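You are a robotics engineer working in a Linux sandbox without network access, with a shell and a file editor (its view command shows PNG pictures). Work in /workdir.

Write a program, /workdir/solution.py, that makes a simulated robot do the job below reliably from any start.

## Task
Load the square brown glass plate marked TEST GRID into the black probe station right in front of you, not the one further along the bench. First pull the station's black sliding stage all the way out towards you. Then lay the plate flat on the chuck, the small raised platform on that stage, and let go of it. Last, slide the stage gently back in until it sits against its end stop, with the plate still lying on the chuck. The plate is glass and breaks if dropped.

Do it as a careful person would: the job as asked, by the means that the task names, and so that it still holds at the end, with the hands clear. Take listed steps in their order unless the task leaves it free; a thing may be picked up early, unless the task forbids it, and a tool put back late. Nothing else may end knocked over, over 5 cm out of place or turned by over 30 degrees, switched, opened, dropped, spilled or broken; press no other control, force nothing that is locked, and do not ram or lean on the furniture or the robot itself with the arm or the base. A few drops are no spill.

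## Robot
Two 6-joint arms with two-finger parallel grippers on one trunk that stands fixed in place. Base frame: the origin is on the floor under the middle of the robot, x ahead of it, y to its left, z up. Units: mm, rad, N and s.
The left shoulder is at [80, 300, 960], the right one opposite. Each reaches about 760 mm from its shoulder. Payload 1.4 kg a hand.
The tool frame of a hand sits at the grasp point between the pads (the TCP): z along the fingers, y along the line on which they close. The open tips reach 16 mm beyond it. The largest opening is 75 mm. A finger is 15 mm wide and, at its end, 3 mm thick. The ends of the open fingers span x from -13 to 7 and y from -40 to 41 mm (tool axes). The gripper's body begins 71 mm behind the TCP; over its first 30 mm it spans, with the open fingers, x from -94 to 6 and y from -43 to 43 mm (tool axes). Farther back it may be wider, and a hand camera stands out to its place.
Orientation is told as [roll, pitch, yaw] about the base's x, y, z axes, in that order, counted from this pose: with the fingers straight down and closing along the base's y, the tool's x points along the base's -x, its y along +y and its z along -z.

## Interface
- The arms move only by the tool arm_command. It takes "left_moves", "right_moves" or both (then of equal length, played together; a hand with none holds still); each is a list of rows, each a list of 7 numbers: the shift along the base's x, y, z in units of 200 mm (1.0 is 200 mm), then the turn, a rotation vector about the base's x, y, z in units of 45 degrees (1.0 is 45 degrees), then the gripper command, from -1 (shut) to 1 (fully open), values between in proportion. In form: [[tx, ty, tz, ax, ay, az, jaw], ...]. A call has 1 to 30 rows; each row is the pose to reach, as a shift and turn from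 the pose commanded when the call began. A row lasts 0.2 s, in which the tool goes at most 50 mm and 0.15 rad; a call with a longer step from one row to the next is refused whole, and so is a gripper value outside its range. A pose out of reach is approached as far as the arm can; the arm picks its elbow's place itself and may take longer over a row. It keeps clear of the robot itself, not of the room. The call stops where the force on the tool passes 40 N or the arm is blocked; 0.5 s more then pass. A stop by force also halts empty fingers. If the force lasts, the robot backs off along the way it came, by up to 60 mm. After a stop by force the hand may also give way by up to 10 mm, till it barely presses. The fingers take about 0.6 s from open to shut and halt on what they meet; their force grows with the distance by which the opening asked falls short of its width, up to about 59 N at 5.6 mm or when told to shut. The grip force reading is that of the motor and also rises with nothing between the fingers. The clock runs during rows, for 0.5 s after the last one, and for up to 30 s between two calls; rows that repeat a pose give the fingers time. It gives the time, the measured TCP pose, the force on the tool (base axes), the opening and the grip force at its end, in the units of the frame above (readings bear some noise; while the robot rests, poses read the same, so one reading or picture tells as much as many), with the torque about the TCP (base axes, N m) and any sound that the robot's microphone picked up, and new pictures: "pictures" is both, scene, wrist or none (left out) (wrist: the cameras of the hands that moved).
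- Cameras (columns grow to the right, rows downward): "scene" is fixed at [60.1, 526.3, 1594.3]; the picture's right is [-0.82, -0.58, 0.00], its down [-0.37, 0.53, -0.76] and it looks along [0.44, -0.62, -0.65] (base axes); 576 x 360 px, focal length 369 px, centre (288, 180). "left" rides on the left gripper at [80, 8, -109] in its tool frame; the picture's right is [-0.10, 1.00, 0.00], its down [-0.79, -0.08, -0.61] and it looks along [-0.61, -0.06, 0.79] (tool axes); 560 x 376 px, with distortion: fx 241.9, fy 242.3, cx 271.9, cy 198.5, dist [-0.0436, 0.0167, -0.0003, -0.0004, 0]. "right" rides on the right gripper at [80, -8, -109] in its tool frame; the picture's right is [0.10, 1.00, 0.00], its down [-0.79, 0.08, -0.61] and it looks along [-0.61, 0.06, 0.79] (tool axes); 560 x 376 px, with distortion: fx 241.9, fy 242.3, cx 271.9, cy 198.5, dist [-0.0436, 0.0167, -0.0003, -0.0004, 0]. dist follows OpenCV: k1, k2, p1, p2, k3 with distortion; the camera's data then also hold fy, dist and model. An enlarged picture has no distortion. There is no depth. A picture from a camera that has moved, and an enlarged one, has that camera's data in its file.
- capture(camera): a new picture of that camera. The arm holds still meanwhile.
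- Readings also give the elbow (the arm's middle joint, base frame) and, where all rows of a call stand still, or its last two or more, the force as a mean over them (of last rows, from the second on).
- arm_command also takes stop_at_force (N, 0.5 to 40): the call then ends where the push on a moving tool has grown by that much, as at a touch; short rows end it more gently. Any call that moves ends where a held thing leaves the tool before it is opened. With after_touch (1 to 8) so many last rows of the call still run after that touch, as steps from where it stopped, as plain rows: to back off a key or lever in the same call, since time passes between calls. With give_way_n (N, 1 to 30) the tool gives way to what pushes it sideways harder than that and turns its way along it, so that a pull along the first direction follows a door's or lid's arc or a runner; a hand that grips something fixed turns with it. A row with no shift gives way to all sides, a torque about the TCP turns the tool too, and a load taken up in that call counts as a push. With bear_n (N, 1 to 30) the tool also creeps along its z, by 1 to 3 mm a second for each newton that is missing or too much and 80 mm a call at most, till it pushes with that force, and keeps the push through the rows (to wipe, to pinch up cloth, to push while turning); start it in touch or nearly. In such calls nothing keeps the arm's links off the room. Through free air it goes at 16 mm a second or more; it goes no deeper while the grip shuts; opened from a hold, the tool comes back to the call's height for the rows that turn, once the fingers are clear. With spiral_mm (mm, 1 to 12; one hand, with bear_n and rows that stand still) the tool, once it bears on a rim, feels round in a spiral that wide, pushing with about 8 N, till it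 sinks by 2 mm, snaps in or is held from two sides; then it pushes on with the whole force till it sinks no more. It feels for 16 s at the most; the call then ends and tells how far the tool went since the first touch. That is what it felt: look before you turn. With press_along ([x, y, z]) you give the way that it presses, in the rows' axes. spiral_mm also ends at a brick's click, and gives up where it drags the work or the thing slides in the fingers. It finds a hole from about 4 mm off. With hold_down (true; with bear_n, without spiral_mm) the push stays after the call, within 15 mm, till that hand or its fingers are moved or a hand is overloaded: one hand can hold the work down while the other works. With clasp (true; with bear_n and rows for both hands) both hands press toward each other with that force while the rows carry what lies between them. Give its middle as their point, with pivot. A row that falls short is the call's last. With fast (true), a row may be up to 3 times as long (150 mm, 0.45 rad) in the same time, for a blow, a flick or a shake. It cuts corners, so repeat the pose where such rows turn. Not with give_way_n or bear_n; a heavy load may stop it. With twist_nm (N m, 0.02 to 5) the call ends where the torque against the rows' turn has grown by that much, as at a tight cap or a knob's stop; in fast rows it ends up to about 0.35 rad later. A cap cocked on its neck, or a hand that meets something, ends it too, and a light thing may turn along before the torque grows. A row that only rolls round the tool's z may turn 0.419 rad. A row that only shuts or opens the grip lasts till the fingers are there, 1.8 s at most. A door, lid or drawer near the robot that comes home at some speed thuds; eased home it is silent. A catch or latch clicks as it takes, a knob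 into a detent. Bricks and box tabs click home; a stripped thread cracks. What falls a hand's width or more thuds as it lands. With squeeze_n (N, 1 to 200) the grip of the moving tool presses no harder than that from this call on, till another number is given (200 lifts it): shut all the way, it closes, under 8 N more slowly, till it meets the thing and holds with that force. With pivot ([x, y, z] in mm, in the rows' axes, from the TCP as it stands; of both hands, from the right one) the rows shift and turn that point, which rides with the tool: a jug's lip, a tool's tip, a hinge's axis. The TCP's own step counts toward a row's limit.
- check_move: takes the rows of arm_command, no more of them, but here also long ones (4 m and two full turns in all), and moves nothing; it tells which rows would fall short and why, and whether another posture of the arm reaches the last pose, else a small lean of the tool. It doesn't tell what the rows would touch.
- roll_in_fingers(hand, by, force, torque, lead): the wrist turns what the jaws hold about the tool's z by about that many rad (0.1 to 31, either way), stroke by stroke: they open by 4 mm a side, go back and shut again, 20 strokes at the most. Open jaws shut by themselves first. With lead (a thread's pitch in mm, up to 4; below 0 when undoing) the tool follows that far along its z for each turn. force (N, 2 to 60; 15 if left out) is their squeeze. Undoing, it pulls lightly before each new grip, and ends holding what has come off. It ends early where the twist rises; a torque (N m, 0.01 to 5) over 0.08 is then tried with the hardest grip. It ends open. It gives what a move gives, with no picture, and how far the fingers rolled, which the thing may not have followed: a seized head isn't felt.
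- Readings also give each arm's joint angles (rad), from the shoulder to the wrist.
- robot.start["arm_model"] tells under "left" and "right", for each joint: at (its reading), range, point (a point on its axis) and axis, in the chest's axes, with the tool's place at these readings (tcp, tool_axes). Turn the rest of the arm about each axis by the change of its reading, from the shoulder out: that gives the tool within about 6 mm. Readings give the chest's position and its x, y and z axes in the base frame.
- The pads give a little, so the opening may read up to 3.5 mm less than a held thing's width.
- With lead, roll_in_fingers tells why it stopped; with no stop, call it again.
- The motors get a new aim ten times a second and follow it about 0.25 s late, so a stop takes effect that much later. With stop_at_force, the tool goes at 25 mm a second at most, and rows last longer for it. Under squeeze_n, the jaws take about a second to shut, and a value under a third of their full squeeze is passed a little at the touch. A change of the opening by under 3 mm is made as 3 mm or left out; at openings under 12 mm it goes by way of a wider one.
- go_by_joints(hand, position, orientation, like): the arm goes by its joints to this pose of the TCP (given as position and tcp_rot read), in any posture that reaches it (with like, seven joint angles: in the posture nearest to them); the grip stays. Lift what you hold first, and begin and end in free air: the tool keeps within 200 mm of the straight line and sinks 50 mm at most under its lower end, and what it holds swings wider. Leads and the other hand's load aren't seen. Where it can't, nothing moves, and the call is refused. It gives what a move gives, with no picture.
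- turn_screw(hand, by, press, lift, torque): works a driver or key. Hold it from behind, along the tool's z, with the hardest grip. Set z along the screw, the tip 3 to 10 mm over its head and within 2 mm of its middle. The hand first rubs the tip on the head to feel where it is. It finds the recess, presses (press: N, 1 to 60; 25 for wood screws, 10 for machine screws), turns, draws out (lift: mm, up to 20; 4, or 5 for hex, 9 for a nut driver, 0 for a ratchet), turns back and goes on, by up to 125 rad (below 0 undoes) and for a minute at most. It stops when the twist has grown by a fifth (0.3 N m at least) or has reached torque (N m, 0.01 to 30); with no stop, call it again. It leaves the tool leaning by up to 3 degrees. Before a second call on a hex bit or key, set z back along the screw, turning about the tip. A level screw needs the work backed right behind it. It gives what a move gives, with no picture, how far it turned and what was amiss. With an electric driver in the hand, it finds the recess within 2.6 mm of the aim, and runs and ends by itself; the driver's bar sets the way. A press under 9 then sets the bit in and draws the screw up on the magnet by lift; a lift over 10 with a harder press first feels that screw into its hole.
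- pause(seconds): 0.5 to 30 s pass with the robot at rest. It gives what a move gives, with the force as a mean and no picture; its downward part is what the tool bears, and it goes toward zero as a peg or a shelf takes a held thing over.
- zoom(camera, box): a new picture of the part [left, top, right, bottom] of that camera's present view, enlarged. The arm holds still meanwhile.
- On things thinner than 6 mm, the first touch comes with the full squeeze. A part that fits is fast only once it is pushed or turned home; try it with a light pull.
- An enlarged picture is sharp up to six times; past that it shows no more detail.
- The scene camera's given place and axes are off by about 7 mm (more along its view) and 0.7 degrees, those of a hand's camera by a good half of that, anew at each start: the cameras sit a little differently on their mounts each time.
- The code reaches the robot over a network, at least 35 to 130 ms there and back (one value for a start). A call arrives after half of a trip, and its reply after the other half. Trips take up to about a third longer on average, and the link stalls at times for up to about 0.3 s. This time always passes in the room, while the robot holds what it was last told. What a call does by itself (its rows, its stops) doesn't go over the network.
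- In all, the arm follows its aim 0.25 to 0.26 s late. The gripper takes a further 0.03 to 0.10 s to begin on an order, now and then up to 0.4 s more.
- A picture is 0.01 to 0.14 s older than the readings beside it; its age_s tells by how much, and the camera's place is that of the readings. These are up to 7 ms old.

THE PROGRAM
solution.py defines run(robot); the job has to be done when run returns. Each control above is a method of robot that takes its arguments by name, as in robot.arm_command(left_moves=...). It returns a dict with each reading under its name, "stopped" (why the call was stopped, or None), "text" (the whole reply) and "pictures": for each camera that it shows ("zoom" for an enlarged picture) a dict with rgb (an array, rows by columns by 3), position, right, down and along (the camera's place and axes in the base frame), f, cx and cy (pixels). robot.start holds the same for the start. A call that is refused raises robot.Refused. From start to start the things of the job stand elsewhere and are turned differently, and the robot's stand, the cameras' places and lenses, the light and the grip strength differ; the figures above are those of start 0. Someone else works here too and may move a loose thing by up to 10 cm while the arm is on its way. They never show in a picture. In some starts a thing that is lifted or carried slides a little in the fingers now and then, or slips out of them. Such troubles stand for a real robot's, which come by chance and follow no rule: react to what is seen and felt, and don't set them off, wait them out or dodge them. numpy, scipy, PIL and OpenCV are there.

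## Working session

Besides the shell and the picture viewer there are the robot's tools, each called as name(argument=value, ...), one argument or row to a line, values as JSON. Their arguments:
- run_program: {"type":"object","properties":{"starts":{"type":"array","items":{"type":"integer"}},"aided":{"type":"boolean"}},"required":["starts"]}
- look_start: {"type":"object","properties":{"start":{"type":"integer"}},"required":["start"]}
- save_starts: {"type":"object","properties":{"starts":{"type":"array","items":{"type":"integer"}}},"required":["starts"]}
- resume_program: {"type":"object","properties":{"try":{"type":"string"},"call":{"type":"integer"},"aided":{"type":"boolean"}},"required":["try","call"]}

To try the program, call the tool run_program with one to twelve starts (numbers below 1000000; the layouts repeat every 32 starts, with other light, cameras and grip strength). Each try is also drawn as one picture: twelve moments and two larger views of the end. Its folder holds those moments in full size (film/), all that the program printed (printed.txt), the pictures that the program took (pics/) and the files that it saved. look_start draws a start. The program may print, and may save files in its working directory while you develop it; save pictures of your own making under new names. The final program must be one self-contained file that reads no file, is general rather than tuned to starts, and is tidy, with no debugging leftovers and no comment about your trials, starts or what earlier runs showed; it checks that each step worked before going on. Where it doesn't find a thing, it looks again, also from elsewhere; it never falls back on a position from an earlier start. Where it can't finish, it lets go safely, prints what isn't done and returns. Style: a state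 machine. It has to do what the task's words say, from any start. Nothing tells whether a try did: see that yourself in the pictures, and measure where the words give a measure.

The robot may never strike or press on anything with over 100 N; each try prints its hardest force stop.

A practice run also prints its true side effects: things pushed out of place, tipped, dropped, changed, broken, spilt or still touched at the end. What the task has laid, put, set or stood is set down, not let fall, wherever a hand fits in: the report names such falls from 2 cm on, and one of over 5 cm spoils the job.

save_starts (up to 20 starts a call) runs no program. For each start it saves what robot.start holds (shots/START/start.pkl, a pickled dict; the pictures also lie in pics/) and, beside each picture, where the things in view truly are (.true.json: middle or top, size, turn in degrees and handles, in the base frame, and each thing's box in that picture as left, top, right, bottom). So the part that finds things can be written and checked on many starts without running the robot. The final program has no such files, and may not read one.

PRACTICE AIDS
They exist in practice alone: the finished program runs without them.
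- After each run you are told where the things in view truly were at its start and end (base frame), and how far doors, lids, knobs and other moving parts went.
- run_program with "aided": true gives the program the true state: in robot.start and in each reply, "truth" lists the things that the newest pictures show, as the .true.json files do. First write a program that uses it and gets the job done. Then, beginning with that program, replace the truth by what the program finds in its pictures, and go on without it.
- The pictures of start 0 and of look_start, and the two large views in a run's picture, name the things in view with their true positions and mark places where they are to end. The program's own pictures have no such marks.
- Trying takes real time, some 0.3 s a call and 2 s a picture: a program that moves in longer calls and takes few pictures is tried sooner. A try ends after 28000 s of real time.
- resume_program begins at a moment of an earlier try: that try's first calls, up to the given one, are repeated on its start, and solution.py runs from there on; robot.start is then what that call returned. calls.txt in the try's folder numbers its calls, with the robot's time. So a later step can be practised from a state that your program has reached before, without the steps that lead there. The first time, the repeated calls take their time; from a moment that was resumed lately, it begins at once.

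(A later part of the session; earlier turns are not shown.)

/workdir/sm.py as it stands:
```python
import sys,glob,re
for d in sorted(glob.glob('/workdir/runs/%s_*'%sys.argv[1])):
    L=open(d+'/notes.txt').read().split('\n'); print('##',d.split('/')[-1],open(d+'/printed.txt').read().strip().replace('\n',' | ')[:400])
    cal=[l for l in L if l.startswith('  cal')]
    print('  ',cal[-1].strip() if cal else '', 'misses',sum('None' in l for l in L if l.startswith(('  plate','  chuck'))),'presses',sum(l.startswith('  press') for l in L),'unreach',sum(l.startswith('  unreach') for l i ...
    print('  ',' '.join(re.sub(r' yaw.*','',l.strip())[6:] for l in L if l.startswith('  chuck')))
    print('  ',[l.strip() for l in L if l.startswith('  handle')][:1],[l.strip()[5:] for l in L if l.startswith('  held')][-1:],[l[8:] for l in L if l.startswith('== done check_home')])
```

run_program(
  starts=[5,6,7],
)

```text
start 5: the program ran to its end; ended at 233 s after 237 calls; force stops 0; side effects: mask test on the floor; mask test was dropped, not set down; picture: runs/016_start5/film.png
truly, at the start (base frame, mm): probe station 2 stage middle [809.0, -10.0, 1009.0], slid to 0.0 (shut 0.0, open 190.0); photomask middle [558.0, -222.0, 901.0], turned 173.0 degrees; probe station 2 chuck top [810.0, -10.0, 1105.0], turned -90.0 degrees; breakdown tester lead middle [561.0, 167.0, 918.0]; breakdown tester range knob middle [613.0, 300.0, 947.0], turned to 0.0 degrees (shut 0.0, open 180.0); ohmmeter lead middle [578.0, 198.0, 981.0]; breakdown tester run button middle [620.0, 348.0, 952.0], slid to -0.0 (shut 0.0, open 4.0); ohmmeter range knob middle [618.0, 300.0, 1047.0], turned to 0.0 degrees (shut 0.0, open 180.0); probe station 2 ring light switch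 middle [607.0, -137.0, 977.0], turned to -0.0 degrees (shut 0.0, open 50.0); ohmmeter run button middle [625.0, 348.0, 1052.0], slid to -0.0 (shut 0.0, open 4.0); breakdown tester power switch middle [612.0, 492.0, 944.0], turned to -0.0 degrees (shut 0.0, open 50.0); ohmmeter power switch middle [617.0, 492.0, 1044.0], turned to -0.0 degrees (shut 0.0, open 50.0); breakdown tester middle [760.0, 360.0, 950.0], turned -90.0 degrees; ohmmeter middle [765.0, 360.0, 1050.0], turned -90.0 degrees; lab stool middle [620.0, -180.0, 333.0], turned -110.0 degrees
truly, at the end (base frame, mm): probe station 2 stage middle [619.0, -10.0, 1009.0], slid to 190.0 (shut 0.0, open 190.0); photomask middle [346.0, -131.0, 1.0], turned 160.0 degrees; probe station 2 chuck top [620.0, -10.0, 1105.0], turned -90.0 degrees; ohmmeter lead middle [578.0, 198.0, 981.0]; ohmmeter range knob middle [618.0, 300.0, 1047.0], turned to 0.0 degrees (shut 0.0, open 180.0); breakdown tester lead middle [561.0, 167.0, 918.0]; probe station 2 vacuum switch middle [607.0, 115.0, 977.0], turned to -0.0 degrees (shut 0.0, open 50.0); ohmmeter run button middle [625.0, 348.0, 1052.0], slid to -0.0 (shut 0.0, open 4.0); breakdown tester range knob middle [613.0, 300.0, 947.0], turned to 0.0 degrees (shut 0.0, open 180.0); breakdown tester run button middle [620.0, 348.0, 952.0], slid to -0.0 (shut 0.0, open 4.0); ohmmeter power switch middle [617.0, 492.0, 1044.0], turned to -0.0 degrees (shut 0.0, open 50.0); computer mouse middle [620.0, -790.0, 919.0], turned -10.0 degrees; breakdown tester power switch middle [612.0, 492.0, 944.0], turned to -0.0 degrees (shut 0.0, open 50.0); probe station 2 ring light switch middle [607.0, -137.0, 977.0], turned to -0.0 degrees (shut 0.0, open 50.0); ohmmeter middle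 [765.0, 360.0, 1050.0], turned -90.0 degrees; computer monitor middle [820.0, -515.0, 1133.0], turned -90.0 degrees
truly, parts that move: probe station 2 stage slides from 0 (shut) to 190 (open) mm: 0 at the start, 0 to 190 on the way, 190 at the end; breakdown tester range knob turns from 0 (shut) to 180 (open) degrees: 0 at the start, 0 to 0 on the way, 0 at the end; breakdown tester run button slides from 0 (shut) to 4 (open) mm: -0 at the start, -0 to -0 on the way, -0 at the end; ohmmeter range knob turns from 0 (shut) to 180 (open) degrees: 0 at the start, 0 to 0 on the way, 0 at the end; probe station 2 ring light switch turns from 0 (shut) to 50 (open) degrees: -0 at the start, -0 to -0 on the way, -0 at the end; ohmmeter run button slides from 0 (shut) to 4 (open) mm: -0 at the start, -0 to -0 on the way, -0 at the end; breakdown tester power switch turns from 0 (shut) to 50 (open) degrees: -0 at the start, -0 to -0 on the way, -0 at the end; ohmmeter power switch turns from 0 (shut) to 50 (open) degrees: -0 at the start, -0 to -0 on the way, -0 at the end
find_edge: the plate and the edge of the bench are not to be seen
find_edge: the plate and the edge of the bench are not to be seen
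find_edge: the plate and the edge of the bench are not to be seen
find_edge: the plate and the edge of the bench are not to be seen
Not done: lay the plate on the chuck; slide the stage home

start 6: the program ran to its end; ended at 271 s after 212 calls; force stops 0; side effects: none; picture: runs/016_start6/film.png
truly, at the start (base frame, mm): probe station 2 stage middle [809.0, 40.0, 1009.0], slid to 0.0 (shut 0.0, open 190.0); photomask middle [558.0, -126.0, 901.0], turned 75.0 degrees; probe station 2 chuck top [810.0, 40.0, 1105.0], turned -90.0 degrees; breakdown tester lead middle [561.0, 217.0, 918.0]; ohmmeter lead middle [578.0, 248.0, 981.0]; breakdown tester range knob middle [613.0, 350.0, 947.0], turned to 0.0 degrees (shut 0.0, open 180.0); breakdown tester run button middle [620.0, 398.0, 952.0], slid to -0.0 (shut 0.0, open 4.0); probe station 2 vacuum switch middle [607.0, 165.0, 977.0], turned to -0.0 degrees (shut 0.0, open 50.0); ohmmeter range knob middle [618.0, 350.0, 1047.0], turned to 0.0 degrees (shut 0.0, open 180.0); ohmmeter run button middle [625.0, 398.0, 1052.0], slid to -0.0 (shut 0.0, open 4.0); probe station 2 ring light switch middle [607.0, -87.0, 977.0], turned to -0.0 degrees (shut 0.0, open 50.0); breakdown tester power switch middle [612.0, 542.0, 944.0], turned to -0.0 degrees (shut 0.0, open 50.0); ohmmeter power switch middle [617.0, 542.0, 1044.0], turned to -0.0 degrees (shut 0.0, open 50.0); breakdown tester middle [760.0, 410.0, 950.0], turned -90.0 degrees; ohmmeter middle [765.0, 410.0, 1050.0], turned -90.0 degrees; lab stool middle [620.0, -130.0, 333.0], turned -110.0 degrees
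truly, at the end (base frame, mm): probe station 2 stage middle [619.0, 40.0, 1009.0], slid to 190.0 (shut 0.0, open 190.0); photomask middle [569.0, -120.0, 901.0], turned 87.0 degrees; probe station 2 chuck top [620.0, 40.0, 1105.0], turned -90.0 degrees; ohmmeter lead middle [578.0, 248.0, 981.0]; breakdown tester lead middle [561.0, 217.0, 918.0]; probe station 2 vacuum switch middle [607.0, 165.0, 977.0], turned to -0.0 degrees (shut 0.0, open 50.0); ohmmeter range knob middle [618.0, 350.0, 1047.0], turned to 0.0 degrees (shut 0.0, open 180.0); ohmmeter run button middle [625.0, 398.0, 1052.0], slid to -0.0 (shut 0.0, open 4.0); breakdown tester range knob middle [613.0, 350.0, 947.0], turned to 0.0 degrees (shut 0.0, open 180.0); breakdown tester run button middle [620.0, 398.0, 952.0], slid to -0.0 (shut 0.0, open 4.0); computer mouse middle [620.0, -740.0, 919.0], turned -10.0 degrees; probe station 2 ring light switch middle [607.0, -87.0, 977.0], turned to -0.0 degrees (shut 0.0, open 50.0); capacitance meter power switch middle [612.0, -833.0, 944.0], turned to -0.0 degrees (shut 0.0, open 50.0); ohmmeter power switch middle [617.0, 542.0, 1044.0], turned to -0.0 degrees (shut 0.0, open 50.0)
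truly, parts that move: probe station 2 stage slides from 0 (shut) to 190 (open) mm: 0 at the start, 0 to 190 on the way, 190 at the end; breakdown tester range knob turns from 0 (shut) to 180 (open) degrees: 0 at the start, 0 to 0 on the way, 0 at the end; breakdown tester run button slides from 0 (shut) to 4 (open) mm: -0 at the start, -0 to -0 on the way, -0 at the end; probe station 2 vacuum switch turns from 0 (shut) to 50 (open) degrees: -0 at the start, -0 to -0 on the way, -0 at the end; ohmmeter range knob turns from 0 (shut) to 180 (open) degrees: 0 at the start, 0 to 0 on the way, 0 at the end; ohmmeter run button slides from 0 (shut) to 4 (open) mm: -0 at the start, -0 to -0 on the way, -0 at the end; probe station 2 ring light switch turns from 0 (shut) to 50 (open) degrees: -0 at the start, -0 to -0 on the way, -0 at the end; breakdown tester power switch turns from 0 (shut) to 50 (open) degrees: -0 at the start, -0 to -0 on the way, -0 at the end
Not done: lay the plate on the chuck; slide the stage home

start 7: the program ran to its end; ended at 326 s after 257 calls; force stops 0; side effects: none; picture: runs/016_start7/film.png
truly, at the start (base frame, mm): probe station 2 stage middle [809.0, 40.0, 1009.0], slid to 0.0 (shut 0.0, open 190.0); photomask middle [640.0, -337.0, 901.0], turned -74.0 degrees; probe station 2 chuck top [810.0, 40.0, 1105.0], turned -90.0 degrees; breakdown tester lead middle [561.0, 217.0, 918.0]; ohmmeter lead middle [578.0, 248.0, 981.0]; breakdown tester range knob middle [613.0, 350.0, 947.0], turned to 0.0 degrees (shut 0.0, open 180.0); breakdown tester run button middle [620.0, 398.0, 952.0], slid to -0.0 (shut 0.0, open 4.0); ohmmeter range knob middle [618.0, 350.0, 1047.0], turned to 0.0 degrees (shut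 0.0, open 180.0); ohmmeter run button middle [625.0, 398.0, 1052.0], slid to -0.0 (shut 0.0, open 4.0); probe station 2 ring light switch middle [607.0, -87.0, 977.0], turned to -0.0 degrees (shut 0.0, open 50.0); breakdown tester power switch middle [612.0, 542.0, 944.0], turned to -0.0 degrees (shut 0.0, open 50.0); ohmmeter power switch middle [617.0, 542.0, 1044.0], turned to -0.0 degrees (shut 0.0, open 50.0); breakdown tester middle [760.0, 410.0, 950.0], turned -90.0 degrees; ohmmeter middle [765.0, 410.0, 1050.0], turned -90.0 degrees
truly, at the end (base frame, mm): probe station 2 stage middle [807.0, 40.0, 1009.0], slid to 1.6 (shut 0.0, open 190.0); photomask middle [807.0, 40.0, 1106.0], turned -85.0 degrees; probe station 2 chuck top [808.0, 40.0, 1105.0], turned -90.0 degrees; ohmmeter lead middle [578.0, 248.0, 981.0]; breakdown tester lead middle [561.0, 217.0, 918.0]; probe station 2 vacuum switch middle [607.0, 165.0, 977.0], turned to -0.0 degrees (shut 0.0, open 50.0); ohmmeter range knob middle [618.0, 350.0, 1047.0], turned to 0.0 degrees (shut 0.0, open 180.0); ohmmeter run button middle [625.0, 398.0, 1052.0], slid to -0.0 (shut 0.0, open 4.0); breakdown tester range knob middle [613.0, 350.0, 947.0], turned to 0.0 degrees (shut 0.0, open 180.0); breakdown tester run button middle [620.0, 398.0, 952.0], slid to -0.0 (shut 0.0, open 4.0); computer mouse middle [620.0, -740.0, 919.0], turned -10.0 degrees; probe station 2 ring light switch middle [607.0, -87.0, 977.0], turned to -0.0 degrees (shut 0.0, open 50.0); capacitance meter power switch middle [612.0, -833.0, 944.0], turned to -0.0 degrees (shut 0.0, open 50.0)
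truly, parts that move: probe station 2 stage slides from 0 (shut) to 190 (open) mm: 0 at the start, 0 to 190 on the way, 1.6 at the end; breakdown tester range knob turns from 0 (shut) to 180 (open) degrees: 0 at the start, 0 to 0 on the way, 0 at the end; breakdown tester run button slides from 0 (shut) to 4 (open) mm: -0 at the start, -0 to -0 on the way, -0 at the end; ohmmeter range knob turns from 0 (shut) to 180 (open) degrees: 0 at the start, 0 to 0 on the way, 0 at the end; ohmmeter run button slides from 0 (shut) to 4 (open) mm: -0 at the start, -0 to -0 on the way, -0 at the end; probe station 2 ring light switch turns from 0 (shut) to 50 (open) degrees: -0 at the start, -0 to -0 on the way, -0 at the end; breakdown tester power switch turns from 0 (shut) to 50 (open) degrees: -0 at the start, -0 to -0 on the way, -0 at the end; ohmmeter power switch turns from 0 (shut) to 50 (open) degrees: -0 at the start, -0 to -0 on the way, -0 at the end
slide_plate: the plate is no longer where it was
push_stage: the left hand cannot reach its next pose
push_stage: the left hand cannot reach its next pose
push_stage: the left hand cannot reach its next pose
push_stage: the left hand cannot reach its next pose
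Not done: slide the stage home
```

```bash
cd /workdir; python3 sm.py 016; sed -n '/done check_pulled/,$p' runs/016_start5/notes.txt | head -48 | cut -c1-150
```

```text
## 016_start5 find_edge: the plate and the edge of the bench are not to be seen | find_edge: the plate and the edge of the bench are not to be seen | find_edge: the plate and the edge of the bench are not to be seen | find_edge: the plate and the edge of the bench are not to be seen | Not done: lay the plate on the chuck; slide the stage home
   cal 22 [0, 0, 0, 0, 0, 0, 0, 0, 0] misses 106 presses 2 unreach 12
   left v20 [ 797.3    0.4 1100.6] left v21 [ 609.5   -1.4 1102.8]
   ['handle [694.8  12.4 999.5] dip 28'] [] []
## 016_start6 Not done: lay the plate on the chuck; slide the stage home
   cal 47 [0, 0, 0, 0, 0, 0, 0, 0, 0] misses 0 presses 14 unreach 1
   left v11 [ 803.1   35.6 1103.8] left v12 [ 614.8   38.1 1105.3]
   ['handle [ 700.9   48.9 1002.8] dip 31'] [] []
## 016_start7 slide_plate: the plate is no longer where it was | push_stage: the left hand cannot reach its next pose | push_stage: the left hand cannot reach its next pose | push_stage: the left hand cannot reach its next pose | push_stage: the left hand cannot reach its next pose | Not done: slide the stage home
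   cal 48 [0, 0, 0, 0, 0, 0, 0, 0, 0, 0] misses 19 presses 2 unreach 0
   left v18 [ 812.6   51.3 1100. ] left v19 [ 623.5   50.3 1100.7] right v36 [ 623.1   41.7 1105. ]
   ['handle [710.3  63.8 999. ] dip 31'] ['[ 4.7  0.6 82.4] normal [-0.   1.2]'] ['check_home t232 out -1.2 [0.2 0.3 1.5]', 'check_home t267 out -0.4 [0.2 0.3 1.5]', 'check_home t296 out -0.7 [0.2 0.3 1.5]']
== done check_pulled t83 out 190.0 
    . r 9 t85 [ 399.6 -302.  1088.5] lag [0.4 2.  1.5] [-0.  -0.3  0.7] F [-2.6  1.  -3.1] gap 75.0 0.1 
  plate right v22 [ 547.9 -218.   904.5] yaw 173.9 tilt [ 0. -0.] 
  capture right v23
  edge [ 487.4 -218.6  902.5] yaw 0.5 tilt [0. 0.]
== done find_edge t85 out 190.0 
  press [ 549.6 -218.   921.5] 72.0 yaw 3 dip 52 [-28.5   0.3   0. ] 30.0 9
    . r 7 t88 [ 543.8 -218.   951.7] lag [-0.7 -0.3 -8.4] [-0.2  1.  -0.3] F [ 0.  -0.6  2.8] gap 72.0 0.0 
    . r 1 t89 [ 542.2 -218.8  937.2] lag [ 0.7  0.3 -4.1] [ 0.1  0.4 -0.3] F [-8.  -1.9 -0.6] gap 72.0 0.1 
    . r 1 t90 [ 543.2 -219.   938.3] lag [ 1.   1.1 -0.9] [ 0.2  0.  -0.1] F [-1.4 -0.4 -0.5] gap 72.0 0.1 
  plate right v24 [ 546.5 -219.4  906.9] yaw 173.6 tilt [-0.2 -0. ] 
    . r 7 t92 [ 556.  -217.   920.9] lag [ -6.2  -0.9 -19.9] [-0.3  2.5  0.3] F [ 0.1 -0.2  3.2] gap 72.0 0.0 
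  plate right v25 [ 550.  -218.8  905.8] yaw 174.1 tilt [-0.1 -0. ] 
    . r 16 t96 [ 540.1 -219.5  921.1] lag [-20.1   4.8 -20.5] [-0.7  5.   1.5] F [ 2.9 -1.9  3.3] gap 71.9 0.1 
  plate right v26 [ 536.4 -221.7  905.7] yaw -171.1 tilt [-0.  -0.1] 
    . r 7 t99 [ 524.5 -222.7  920.7] lag [-18.2   2.2 -20.1] [-0.9  4.8  0.7] F [-1.5 -1.8  1.2] gap 71.9 0.2 
  plate right v27 [ 519.2 -227.5  905.4] yaw -162.1 tilt [ 0.  -0.1] 
    . r 5 t101 [ 524.3 -223.5  921.6] lag [0.2 0.8 1.1] [-0.1 -0.1  0.1] F [-0.2 -0.4 -0.8] gap 72.0 0.0 
    . r 4 t102 [ 513.6 -231.5  958.9] lag [ 1.1 -0.6  9. ] [ 0.1 -1.2  0.4] F [ 1.9  0.8 -2.3] gap 72.0 0.0 
== done slide_plate t102 out 190.0 
    . r 6 t104 [ 401.  -298.  1085.4] lag [-1.  -2.1  4.8] [-0.4 -0.7 -0.4] F [-3.4  2.1 -5.7] gap 75.0 0.1 
  plate right v28 [ 521.5 -229.4  905.8] yaw -162.4 tilt [-0. -0.] 
  capture right v29
  edge [ 377.7 -174.2  903.8] yaw -21.0 tilt [0. 0.]
== done find_edge t104 out 190.0 
  press [ 523.1 -229.7  922.7] 72.0 yaw -12 dip 52 [-133.7   -7.8    0. ] -16.0 9
    . r 9 t107 [ 517.1 -227.8  952.8] lag [-0.4 -0.6 -8.3] [-0.2  0.7 -0.3] F [-3.8 -1.1  0.5] gap 72.0 0.0 
    . r 1 t108 [ 517.3 -228.3  939.2] lag [-0.5 -0.7 -4.6] [-0.1  0.2 -0.4] F [ 0.1 -0.4  1.6] gap 72.0 0.0 
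    . r 1 t109 [ 517.5 -228.4  939.1] lag [-0.8 -0.9 -1. ] [-0.1 -0.2 -0.5] F [-4.5  0.3 -1.7] gap 72.0 0.0 
  plate right v30 [ 519.1 -228.   906.6] yaw -162.4 tilt [-0.2  0. ] 
    . r 7 t111 [ 528.6 -227.3  921.1] lag [ -5.3  -2.4 -18.8] [-0.4  2.2 -0.1] F [0.7 0.8 5.7] gap 72.0 0.1 
  plate right v31 [ 524.6 -228.2  905.6] yaw -160.8 tilt [-0.1  0. ] 
    . r 16 t115 [ 392.8 -238.3  902.5] lag [-3.3 -0.4  0.2] [-0.4 -0.  -0.3] F [6.9 0.6 0.2] gap 72.0 0.0 {'heard': 'thud, thud'}
  plate right v32 None [ 409.1 -237.6  905.6]
  plate right v33 None [ 409.1 -237.6  905.6]
    . r 1 t117 [ 392.4 -239.4  902. ] lag [0.4 1.1 2.5] [ 0.1 -0.3  0.2] F [-3.  -1.3 -2.7] gap 72.0 0.0 
    . r 4 t119 [ 379.4 -233.5  944.1] lag [1.5 1.8 5.5] [ 0.2 -1.  -0.2] F [-2.3 -1.3 -4.3] gap 72.0 0.0 
== done slide_plate t119 out 190.0 
  unreachable right ([400, -300, 1090], 0, 0)
  unreachable right ([400, -330, 1070], 70, 0)
  unreachable right ([400, -400, 1040], 20, 0)
    . r 18 t123 [ 368.7 -279.1 1009.1] lag [ 1.3 -1.   0.8] [ 0.3 -0.1  0.1] F [-5.5  2.2 -5. ] gap 75.0 0.2 
  plate right v34 None [ 409.1 -237.6  905.6]
  plate right v35 None [ 409.1 -237.6  905.6]
  capture right v36
  plate right v37 None [ 442. -182.  902.]
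  plate right v38 None [ 442. -182.  902.]
  plate right v39 None [ 434. -246.  902.]
```

View /workdir/runs/016_start5/film.png

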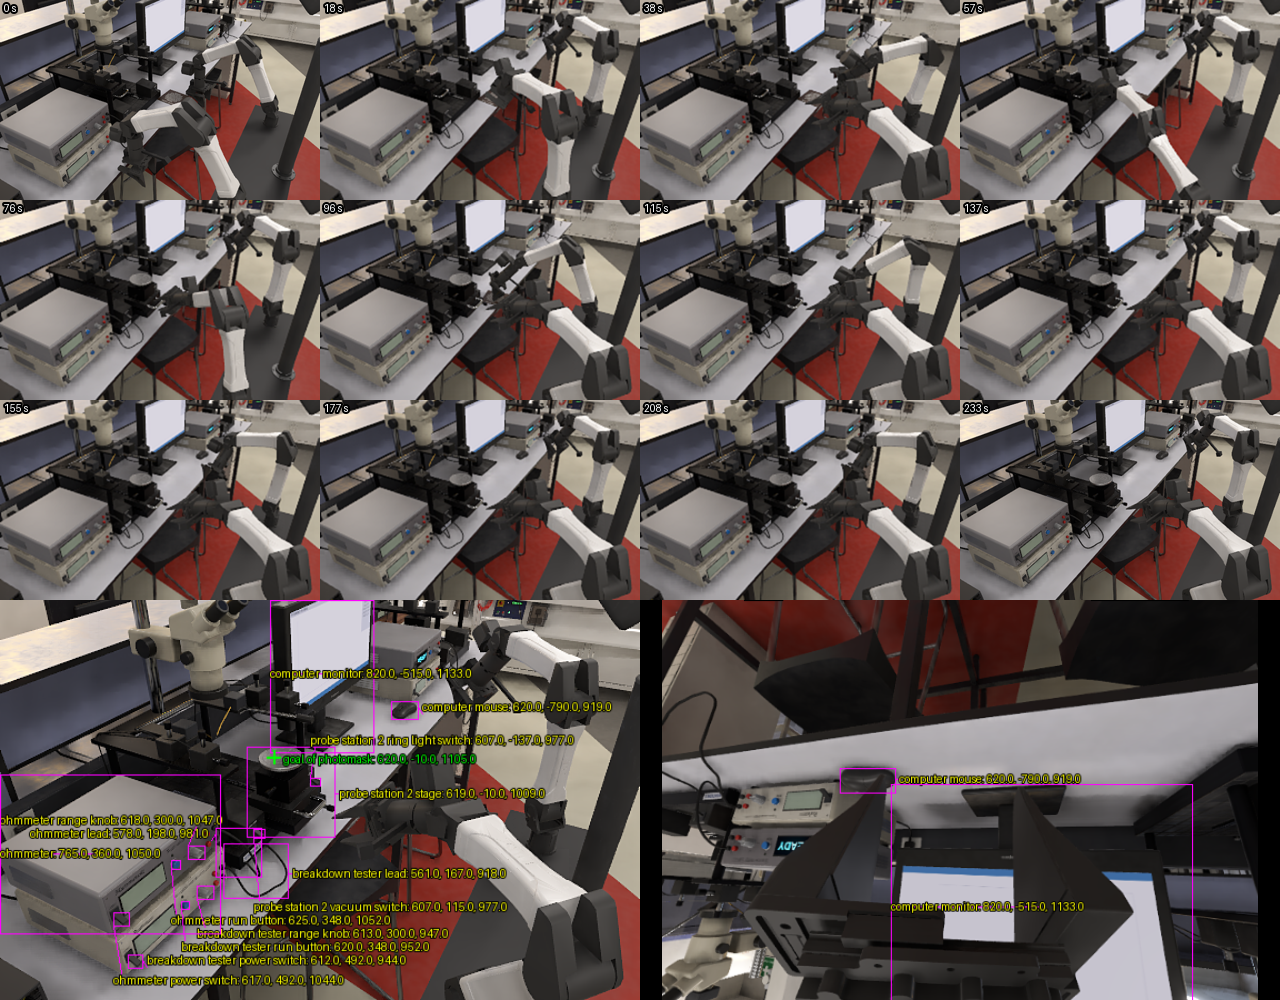

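```bash
cd /workdir && wc -l src/*.py && cat src/a_geom.py src/b_vision.py
```

```text
  214 src/a_geom.py
  276 src/b_vision.py
  264 src/c_robot.py
  457 src/d_job.py
 1211 total
"""Load the TEST GRID plate into the probe station.

The grid printed on the plate serves as a target that shows how far each arm's
readings are off. With that known, the left hand pulls the stage out, the right
hand slides a corner of the plate over the bench's edge, and the left hand takes
the plate by that corner, lays it on the chuck and eases the stage home.

Units are mm, rad and N, except where degrees are named.
"""
from collections import Counter
from itertools import product

import cv2
import numpy as np
from scipy.optimize import least_squares, minimize
from scipy.spatial import cKDTree
from scipy.spatial.transform import Rotation
from scipy.special import erf

STEPS = ('pull the stage out', 'lay the plate on the chuck', 'slide the stage home')
MOST_VISITS = 14
MOST_FAILURES = 4

UP = np.array([0.0, 0.0, 1.0])

# The plate. Its frame lies in the middle of the top face, the text towards -y.
PLATE_SIDE = 127.0
PLATE_THICK = 2.0
PLATE_REACH = PLATE_SIDE / np.sqrt(2)
GRID_PITCH = 9.2
GRID_SHIFT = np.array([0.0, 3.5])
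GRID_CELLS = {(i, j) for i in range(10) for j in range(10) if np.hypot(i - 4.5, j - 4.5) < 5}

# The station. Its frame lies in the middle of the chuck's top with the stage
# home, x pointing into the station.
CHUCK_RADIUS = 52.0
CHUCK_RINGS = (12.5, 27.0, 41.5)
CHUCK_HEIGHT = 205.0
STAGE_TRAVEL = 190.0
HANDLE = np.array([-99.0, 12.0, -103.0])
STATION_BASE = ([-190, -185, -210], [250, 185, -155])
STATION_PARTS = (STATION_BASE,
                 ([-190, -155, -160], [250, 150, -95]),     # switch boxes
                 ([-226, -137, -145], [-190, 137, -110]),   # switch levers
                 ([-195, -190, -95], [250, 190, 100]),      # posts, platen and lift lever
                 ([-300, -85, -150], [-100, 75, 0]))        # the stage, pulled out

# The robot.
FULL_OPENING = 75.0
TIP_LENGTH = 16.0
FINGERTIP = np.array([7.0, 0.0, TIP_LENGTH])
ROW_TIME = 0.2
ROW_UNITS = np.array([200.0] * 3 + [np.pi / 4] * 3)

# Likely errors: a camera's shift and turn, then for an arm the offsets of its joints.
SCENE_SPREAD = [6.0] * 3 + [0.008] * 3
ARM_SPREAD = [4.0] * 3 + [0.006] * 3 + [0.012] * 3 + [0.04, 0.04, 0.06]
SIGHTING_NOISE = np.array([1.5] * 3 + [0.003] * 3)

# Where to search: middle and half widths.
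BENCH_AREA = (np.array([600.0, -280.0, 902.0]), (190, 290))
STATION_AREA = (np.array([785.0, 40.0]), (150, 200))

# The room is free before this x. Parked hands: the TCP's place and the hand's angles.
FREE_BEFORE = 440.0
PARKED = dict(left=([340, 200, 1130], (-10, 25, 90)), right=([330, -520, 1080], (-20, 55, 0)))

# Viewpoints in front of the bench: the TCP's place, the hand's roll in degrees,
# and how far above the thing to aim.
RIGHT_ON_BENCH = (([400, -300, 1090], 0, 0), ([400, -330, 1070], 70, 0), ([400, -400, 1040], 20, 0),
                  ([370, -280, 1010], -20, 0), ([400, -200, 1040], -70, 0))
LEFT_ON_BENCH = (([380, -30, 1080], -45, 0), ([370, -60, 1070], 10, 0), ([400, -40, 1040], 80, 0),
                 ([330, -130, 1020], 90, 0))
RIGHT_ON_GRIP = (([370, -340, 1040], 135, 0), ([360, -380, 1020], 90, 0), ([360, -380, 1020], 0, 0))
LEFT_ON_CHUCK = (([420, 120, 1330], 90, 180), ([410, 100, 1240], 90, 100), ([430, 30, 1270], 90, 160))
RIGHT_ON_CHUCK = (([400, -50, 1330], -90, 180), ([430, -100, 1330], -90, 180), ([380, -100, 1330], 90, 120))

# How the plate is offered at the bench's edge and taken.
OFFER_DEPTH = 32.0
OFFER_SPAN = (-250.0, -215.0)
OFFER_HEADING = np.radians(-22)
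GRIP_DEPTH = 29.0
PRESS_DEPTH = 20.0
PRESS_STYLES = ((72.0, (52, 46), 0), (0.0, (52,), 0), (0.0, (36,), 90))     # opening, dips, roll
STROKE_POSES = 9
SLIDE_PER_TURN = 220.0
TURN_LEEWAY = np.radians(7)

# How the plate is carried and laid down.
LANE = 115.0
HOVER = 65.0
PLACING_HEADING = np.radians(-40)
RELEASE_OPENING = 38.0


class Trouble(Exception):
    """A step did not work."""


# ---------------------------------------------------------------- geometry

def pose(position, axes=np.eye(3)):
    T = np.eye(4)
    T[:3, :3], T[:3, 3] = axes, position
    return T


def carry(T, points):
    return np.asarray(points, float) @ T[:3, :3].T + T[:3, 3]


def relative(T, points):
    return carry(np.linalg.inv(T), points)


def turn(vector):
    return cv2.Rodrigues(np.asarray(vector, float))[0]


def level_pose(position, yaw):
    return pose(position, turn(UP * yaw))


def levelled(T):
    return level_pose(T[:3, 3], yaw_of(T[:3, 0]))


def yaw_of(vector):
    return np.arctan2(vector[1], vector[0])


def tilt_of(T):
    return np.arccos(min(T[2, 2], 1.0))


def heading(yaw):
    return np.array([np.cos(yaw), np.sin(yaw), 0.0])


def flat(xy):
    return np.concatenate([xy, np.zeros_like(xy[..., :1])], -1)


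def circle(middle, radius):
    return middle + [radius * heading(k * np.pi / 4) for k in range(8)]


def wrap(angle, period=2 * np.pi):
    return (angle + period / 2) % period - period / 2


def shifted(T, by):
    return pose(T[:3, 3] + by, T[:3, :3])


def backed(T, by):
    """A tool pose drawn back along its fingers."""
    return shifted(T, -by * T[:3, 2])


def raised(T, by):
    """A tool pose lifted, and drawn back a little to spare the arm's reach."""
    return shifted(T, by * (UP - 0.3 * heading(yaw_of(T[:3, 2]))))


def difference(A, B):
    """Shift and turn, in the base's axes, that lead from pose B to pose A."""
    return np.r_[A[:3, 3] - B[:3, 3], Rotation.from_matrix(A[:3, :3] @ B[:3, :3].T).as_rotvec()]


def apart(A, B):
    return np.linalg.norm(A[:2, 3] - B[:2, 3])


def stepped(T, step):
    return pose(T[:3, 3] + step[:3], turn(step[3:]) @ T[:3, :3])


def hand_axes(yaw, dip, roll):
    """Tool axes from degrees: the fingers' heading, their dip below level, and a
    roll that is 0 with the camera underneath and 90 with the camera on the left."""
    lean = Rotation.from_euler('ZYX', [yaw, dip, roll], degrees=True).as_matrix()
    return lean @ np.array([[0.0, 0, 1], [0, 1, 0], [-1, 0, 0]])


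def hand_outline(opening):
    """Points along the edges of the fingers, the gripper's body and the camera, in the tool's frame."""
    points = []
    for side, (tip_x, root_x) in product((-1, 1), ((7, 6), (-13, -80))):
        root = [root_x, side * (opening / 2 + 25), -60]
        points += [np.linspace([tip_x, side * (opening / 2 + 3), TIP_LENGTH], root, 8),
                   np.linspace([root_x, side * 45, -71], [root_x * 1.2, side * 45, -101], 3)]
    camera = list(product((60, 100), (-30, 20), (-100, -135)))
    return np.vstack(points + [camera])


def clearance(points, boxes):
    return min(np.linalg.norm(np.clip(points, low, high) - points, axis=1).min() for low, high in boxes)


def plate_corners(plate):
    return carry(plate, [PLATE_REACH * heading(np.pi / 4 + k * np.pi / 2) for k in range(4)])


def diagonal_near(plate, yaw):
    """The heading of the plate's diagonal that lies nearest to this one."""
    return yaw + wrap(yaw_of(plate[:3, 0]) + np.pi / 4 - yaw, np.pi / 2)


def lies_on_chuck(plate, chuck):
    offset = relative(chuck, plate[:3, 3])
    return np.linalg.norm(offset[:2]) < CHUCK_RADIUS / 2 and abs(offset[2]) < 12 and tilt_of(plate) < 0.04


# ------------------------------------------------------------------ vision

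class View:
    """A picture, with the pose that the robot gave for it and the corrected one."""

    def __init__(self, picture, source):
        self.source = source
        self.joints = source.joints()
        u, _, vt = np.linalg.svd(np.array([picture[k] for k in ('right', 'down', 'along')], float).T)
        self.given = pose(picture['position'], u @ vt)
        self.rgb = np.asarray(picture['rgb'])
        self.gray = self.rgb.astype(np.float32).mean(2)
        self.focal = np.array([picture['f'], picture.get('fy', picture['f'])])
        self.centre = np.array([picture['cx'], picture['cy']]) - 0.5
        self.radial = np.array(picture['dist'][:2]) if 'dist' in picture else np.zeros(2)

    @property
    def pose(self):
        return self.source.camera_pose(self, self.source.errors)

    def stretch(self, x):
        r2 = np.minimum((x * x).sum(-1, keepdims=True), 4)
        return 1 + self.radial[0] * r2 + self.radial[1] * r2 * r2

    def pixels(self, in_camera):
        x = in_camera[..., :2] / np.maximum(in_camera[..., 2:], 1e-3)
        return x * self.stretch(x) * self.focal + self.centre

    def slopes(self, pixels):
        bent = x = (pixels - self.centre) / self.focal
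        for _ in range(8):
            x = bent / self.stretch(x)
        return x

    def project(self, points):
        return self.pixels(relative(self.pose, points))

    def read(self, pixels, image=None):
        """Brightness at a 2-D array of pixels; not a number outside the picture."""
        u = np.clip(pixels, -9, 9999).astype(np.float32)
        return cv2.remap(self.gray if image is None else image, u[..., 0], u[..., 1],
                         cv2.INTER_LINEAR, borderValue=np.nan)

    def sample(self, points, blur=0.0):
        image = cv2.GaussianBlur(self.gray, (0, 0), blur) if blur else None
        return self.read(self.project(points), image)


def level_grid(centre, half, step):
    x, y = np.meshgrid(*(centre[k] + np.arange(-half[k], half[k], step) for k in (0, 1)))
    return np.dstack([x, y, np.full_like(x, centre[2])])


def best_peaks(score, apart, count):
    score, found = score.copy(), []
    for _ in range(count):
        row, col = np.unravel_index(np.argmax(score), score.shape)
        found.append((row, col, score[row, col]))
        score[max(row - apart, 0):row + apart + 1, max(col - apart, 0):col + apart + 1] = -np.inf
    return found


def plate_candidates(view, centre, half):
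    """Places on the bench that look like a brown square with a lighter disc in it.
    Several sizes are tried, since a camera that is off misjudges the distance."""
    step, reach = 4.0, 28
    grid = level_grid(centre, np.add(half, reach * step), step)
    red, _, blue = np.moveaxis(cv2.GaussianBlur(view.rgb.astype(np.float32), (0, 0), 1.0), 2, 0)
    layers = [view.sample(grid, blur=1.0), view.read(view.project(grid), (red - blue) / (red + blue + 30))]
    if not np.isfinite(layers[0]).any():
        return []
    gray, warmth = [np.where(np.isfinite(layer), layer, np.nanmedian(layer)) for layer in layers]
    warmth = np.minimum(warmth, np.median(warmth) + 0.2)
    offsets = flat(np.dstack(np.meshgrid(*[np.arange(-reach, reach + 1) * step] * 2)))
    score = -1.0
    for size, yaw in product((0.7, 0.84, 1.0, 1.2), np.radians(np.arange(0, 90, 15))):
        square = abs(offsets @ turn(UP * yaw)).max(2) < size * PLATE_SIDE / 2
        radius = np.linalg.norm(offsets, axis=2) / size
        brown, near = square & (radius > 5 * GRID_PITCH), np.float32(radius < PLATE_REACH + 4)
        matches = [cv2.matchTemplate(np.float32(image), np.float32(model), cv2.TM_CCOEFF_NORMED, mask=near)
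                   for image, model in ((gray, 1 - 0.45 * square - 0.35 * brown), (warmth, brown + 0.3 * square))]
        score = np.maximum(score, np.nan_to_num(matches, posinf=0, neginf=0).clip(-1, 1).min(0))
    return [grid[row + reach, col + reach] for row, col, value in best_peaks(score, 15, 3) if value > 0.3]


def cell_holes(top, step):
    """Dark spots with a bright ring round them, in a view from above."""
    known = np.isfinite(top)
    image = cv2.GaussianBlur(np.where(known, top, 0).astype(np.float32), (0, 0), 0.45 / step)
    ring = np.inf
    for angle in np.arange(20) * np.pi / 10:
        move = np.c_[np.eye(2), heading(angle)[:2] * 2.8 / step]
        ring = np.minimum(ring, cv2.warpAffine(image, move, image.shape[::-1]))
    score = (ring - image) / (ring + 15) * known
    near = cv2.getStructuringElement(cv2.MORPH_ELLIPSE, (int(12.5 / step) | 1,) * 2)
    peak = (score == cv2.dilate(score, near)) & (score > 0.06)
    return np.argwhere(peak)[np.argsort(-score[peak])[:400], ::-1].astype(float)


def grow_lattice(points, tree, seed, pitch):
    """The points that form a square lattice with the seed: {(i, j): index}."""
    distance, index = tree.query(points[seed], 5)
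    arms = points[index[1:]] - points[seed]
    area = arms[0, 0] * arms[:, 1] - arms[0, 1] * arms[:, 0]
    found = {}
    if not 0.6 * pitch < distance[1] < 1.4 * pitch or area.max() < 0.5 * pitch ** 2:
        return found
    warp = np.vstack([np.c_[arms[0], arms[np.argmax(area / distance[1:] ** 2)], points[seed]], UP])
    for reach in (1, 2, 3, 5, 7, 9):
        cells = np.mgrid[-reach:reach + 1, -reach:reach + 1].reshape(2, -1).T.astype(float)
        miss, index = tree.query(cv2.perspectiveTransform(cells[None], warp)[0])
        cells, index = cells[miss < 0.2 * pitch], index[miss < 0.2 * pitch]
        if len(cells) < 6:
            break
        found = dict(zip(map(tuple, cells.astype(int)), index))
        if reach < 3:
            warp[:2] = np.linalg.lstsq(np.c_[cells, np.ones(len(cells))], points[index], rcond=None)[0].T
        else:
            warp = cv2.findHomography(cells, points[index])[0]
            if warp is None:
                break
    return found


def find_grid(points, pitch):
    """Pairs the points with cells of the printed grid: (places on the grid, indices) or None."""
    if len(points) < 30:
        return None
    tree = cKDTree(points)
    crowded = np.argsort([-len(n) for n in tree.query_ball_point(points, 2.6 * pitch)])
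    lattice = max((grow_lattice(points, tree, seed, pitch) for seed in crowded[:40:3]), key=len)
    votes = sorted((sum((i - a, j - b) in GRID_CELLS for i, j in lattice), a, b)
                   for a in range(-9, 1) for b in range(-9, 1))
    count, a, b = votes[-1]
    if count < 30 or count - votes[-2][0] < 2:
        return None
    inside = [(i, j) for i, j in lattice if (i - a, j - b) in GRID_CELLS]
    return (np.array(inside) - [a + 4.5, b + 4.5]) * GRID_PITCH, [lattice[cell] for cell in inside]


def sharpen_cells(view, grid_pose, cells):
    """Pixels of the cells' middles, and how well each one looks like a cell."""
    patch = np.mgrid[-4.5:4.6:0.5, -4.5:4.6:0.5].reshape(2, -1).T

    def square(shift, half):
        return np.prod(erf(patch - shift + half) - erf(patch - shift - half), axis=1) / 4

    def cell(shift):
        return square(shift, 3.5) - square(shift, 1.6)

    basis = np.column_stack([cell(0)] + [(cell(d) - cell(-d)) / 0.1 for d in 0.05 * np.eye(2)]
                            + [np.ones(len(patch))])
    for _ in range(3):
        seen = np.nan_to_num(view.read(view.pixels(carry(grid_pose, flat(cells[:, None] + patch)))))
        parts = seen @ np.linalg.pinv(basis).T
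        cells = cells + np.clip(parts[:, 1:3] / np.maximum(parts[:, :1], 3), -1, 1)
    likeness = parts[:, 0] * basis[:, 0].std() / np.maximum(seen.std(1), 1e-3)
    return view.pixels(carry(grid_pose, flat(cells))), likeness


def fit_grid_pose(view, cells, pixels, start):
    def misfit(step):
        return (view.pixels(carry(stepped(start, step), flat(cells))) - pixels).ravel()

    fit = least_squares(misfit, np.zeros(6), loss='soft_l1', f_scale=0.3, x_scale=[1] * 3 + [0.01] * 3)
    return stepped(start, fit.x), np.median(abs(fit.fun))


def plate_in_camera(view, near, yaw=None):
    """Pose of the plate in the camera's frame, or None. The grid gives it up to a quarter
    turn; the rest is settled by the yaw, where that is roughly known, or else by the text."""
    step, eye = 0.4, view.pose[:3, 3]
    for farther in (1.0, 1.22, 0.82, 1.5):
        grid = level_grid(eye + (near - eye) * farther, (130, 130), step)
        holes = cell_holes(view.sample(grid), step)
        match = find_grid(holes, GRID_PITCH / step)
        if match is not None:
            break
    else:
        return None
    cols, rows = holes[match[1]].astype(int).T
    pixels = view.project(grid[rows, cols])
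    _, spin, shift = cv2.solvePnP(flat(match[0]), view.slopes(pixels), np.eye(3), None,
                                  flags=cv2.SOLVEPNP_IPPE)
    if not np.isfinite([spin, shift]).all():
        return None
    found, _ = fit_grid_pose(view, match[0], pixels, pose(shift.ravel(), turn(spin)))
    cells = (np.array(sorted(GRID_CELLS)) - 4.5) * GRID_PITCH
    for _ in range(2):
        pixels, likeness = sharpen_cells(view, found, cells)
        good = likeness > 0.7
        if good.sum() < 35:
            return None
        found, misfit = fit_grid_pose(view, cells[good], pixels[good], found)
    if misfit > 0.4:
        return None
    sides = [found @ level_pose([0, 0, 0], k * np.pi / 2) for k in range(4)]
    if yaw is None:
        strip = flat(np.dstack(np.meshgrid(np.arange(-36, 36, 0.7), np.arange(-62, -54, 1.0))))
        texts = [view.read(view.pixels(carry(side, strip))) for side in sides]
        votes = [np.nan_to_num(abs(text - cv2.blur(text, (9, 1)))).mean() for text in texts]
        if max(votes) < 2 * np.median(votes):
            return None
    else:
        votes = [(view.pose @ side)[:3, 0] @ heading(yaw) for side in sides]
    return sides[int(np.argmax(votes))] @ pose(-flat(GRID_SHIFT))


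def chuck_candidates(view, centre, half):
    """Places at the chuck's height that look like a light disc of its size."""
    step = 2.5
    grid = level_grid(centre, np.add(half, 70), step)
    top = np.log(np.nan_to_num(view.sample(grid, blur=0.6), nan=30) + 20)
    model = np.hypot(*np.mgrid[-26:27, -26:27]) * step < CHUCK_RADIUS
    score = cv2.matchTemplate(top.astype(np.float32), model.astype(np.float32), cv2.TM_CCOEFF_NORMED)
    return [grid[row + 26, col + 26] for row, col, value in best_peaks(score, 16, 3) if value > 0.3]


def chuck_marks(yaw):
    """Points on the rings and on the cross that are cut into the chuck."""
    rings = [r * heading(a) for r in CHUCK_RINGS for a in np.arange(0, 2 * np.pi, 1 / r)]
    cross = [r * heading(yaw + k * np.pi / 2) for k in range(4) for r in np.arange(1, CHUCK_RINGS[-1])]
    return np.array(rings + cross)


def chuck_pose(view, near):
    """Pose of the chuck from its rings and cross, or None."""
    eye, to_camera = view.pose[:3, 3], np.linalg.inv(view.pose)
    scale = view.focal[0] / np.linalg.norm(near - eye)
    smooth = cv2.GaussianBlur(view.gray, (0, 0), 0.7)
    ground = cv2.medianBlur(smooth.round().astype(np.uint8), int(1.5 * scale + 3) | 1)
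    lines = np.minimum(abs(smooth - ground) / (ground + np.float32(30)), 0.08)
    radius = np.hypot(*np.mgrid[-64:65, -64:65]) * 0.75
    model = sum(np.exp(-0.5 * (radius - r) ** 2) for r in CHUCK_RINGS).astype(np.float32)
    found = []
    for farther in np.arange(0.88, 1.13, 0.02):
        grid = level_grid(eye + (near - eye) * farther, (85, 85), 0.75)
        top = np.nan_to_num(view.read(view.project(grid), lines))
        (row, col, value), = best_peaks(cv2.matchTemplate(top, model, cv2.TM_CCOEFF), 1, 1)
        found.append((value, grid[row + 64, col + 64]))
    middle = max(found, key=lambda item: item[0])[1]
    lines = cv2.GaussianBlur(lines, (0, 0), 0.8)

    def strength(points):
        return np.nan_to_num(view.read(view.pixels(carry(to_camera, points))[None], lines))[0]

    yaw = max(np.radians(np.arange(-40, 41, 2)), key=lambda a: strength(middle + chuck_marks(a)).sum())
    marks, across = chuck_marks(0.0), heading(yaw_of(middle - eye) + np.pi / 2)

    def placed(p):
        position = middle + flat(p[:2]) + (middle - eye) * p[2] / 50
        return pose(position, turn(across * p[4] / 150) @ turn(UP * (yaw + p[3] / 30)))

    simplex = np.vstack([np.zeros(5), 0.7 * np.eye(5)])
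    fit = minimize(lambda p: -strength(carry(placed(p), marks)).mean(), simplex[0], method='Nelder-Mead',
                   options=dict(initial_simplex=simplex, xatol=0.01, fatol=1e-6))
    chuck = placed(fit.x)
    plain = np.median(strength(carry(chuck, 1.16 * marks @ turn(UP * 0.5))))
    shown = np.mean(strength(carry(chuck, marks)) > 1.6 * plain + 0.003)
    return levelled(chuck) if shown > 0.55 and tilt_of(chuck) < 0.03 else None


def bench_edge(view, beyond):
    """A frame on the bench's edge in front of a point on its top, x pointing onto the bench; or None."""
    depths = np.arange(-330.0, -10)
    found = []
    for yaw in np.radians(np.arange(-24, 24.1, 0.5)):
        grid = carry(level_pose(beyond, yaw), flat(np.dstack(np.meshgrid(depths, np.arange(-150.0, 151, 6)))))
        top = np.log(view.sample(grid) + 20)
        score = np.nan_to_num(top[:, 4:] - top[:, :-4]).clip(-0.5, 0.5).mean(0)
        peak = np.flatnonzero(score >= 0.97 * score.max())
        found.append((score.max(), yaw, np.median(depths[2:-2][peak])))
    score, yaw, depth = max(found)
    return level_pose(beyond + depth * heading(yaw), yaw) if score > 0.12 else None
```

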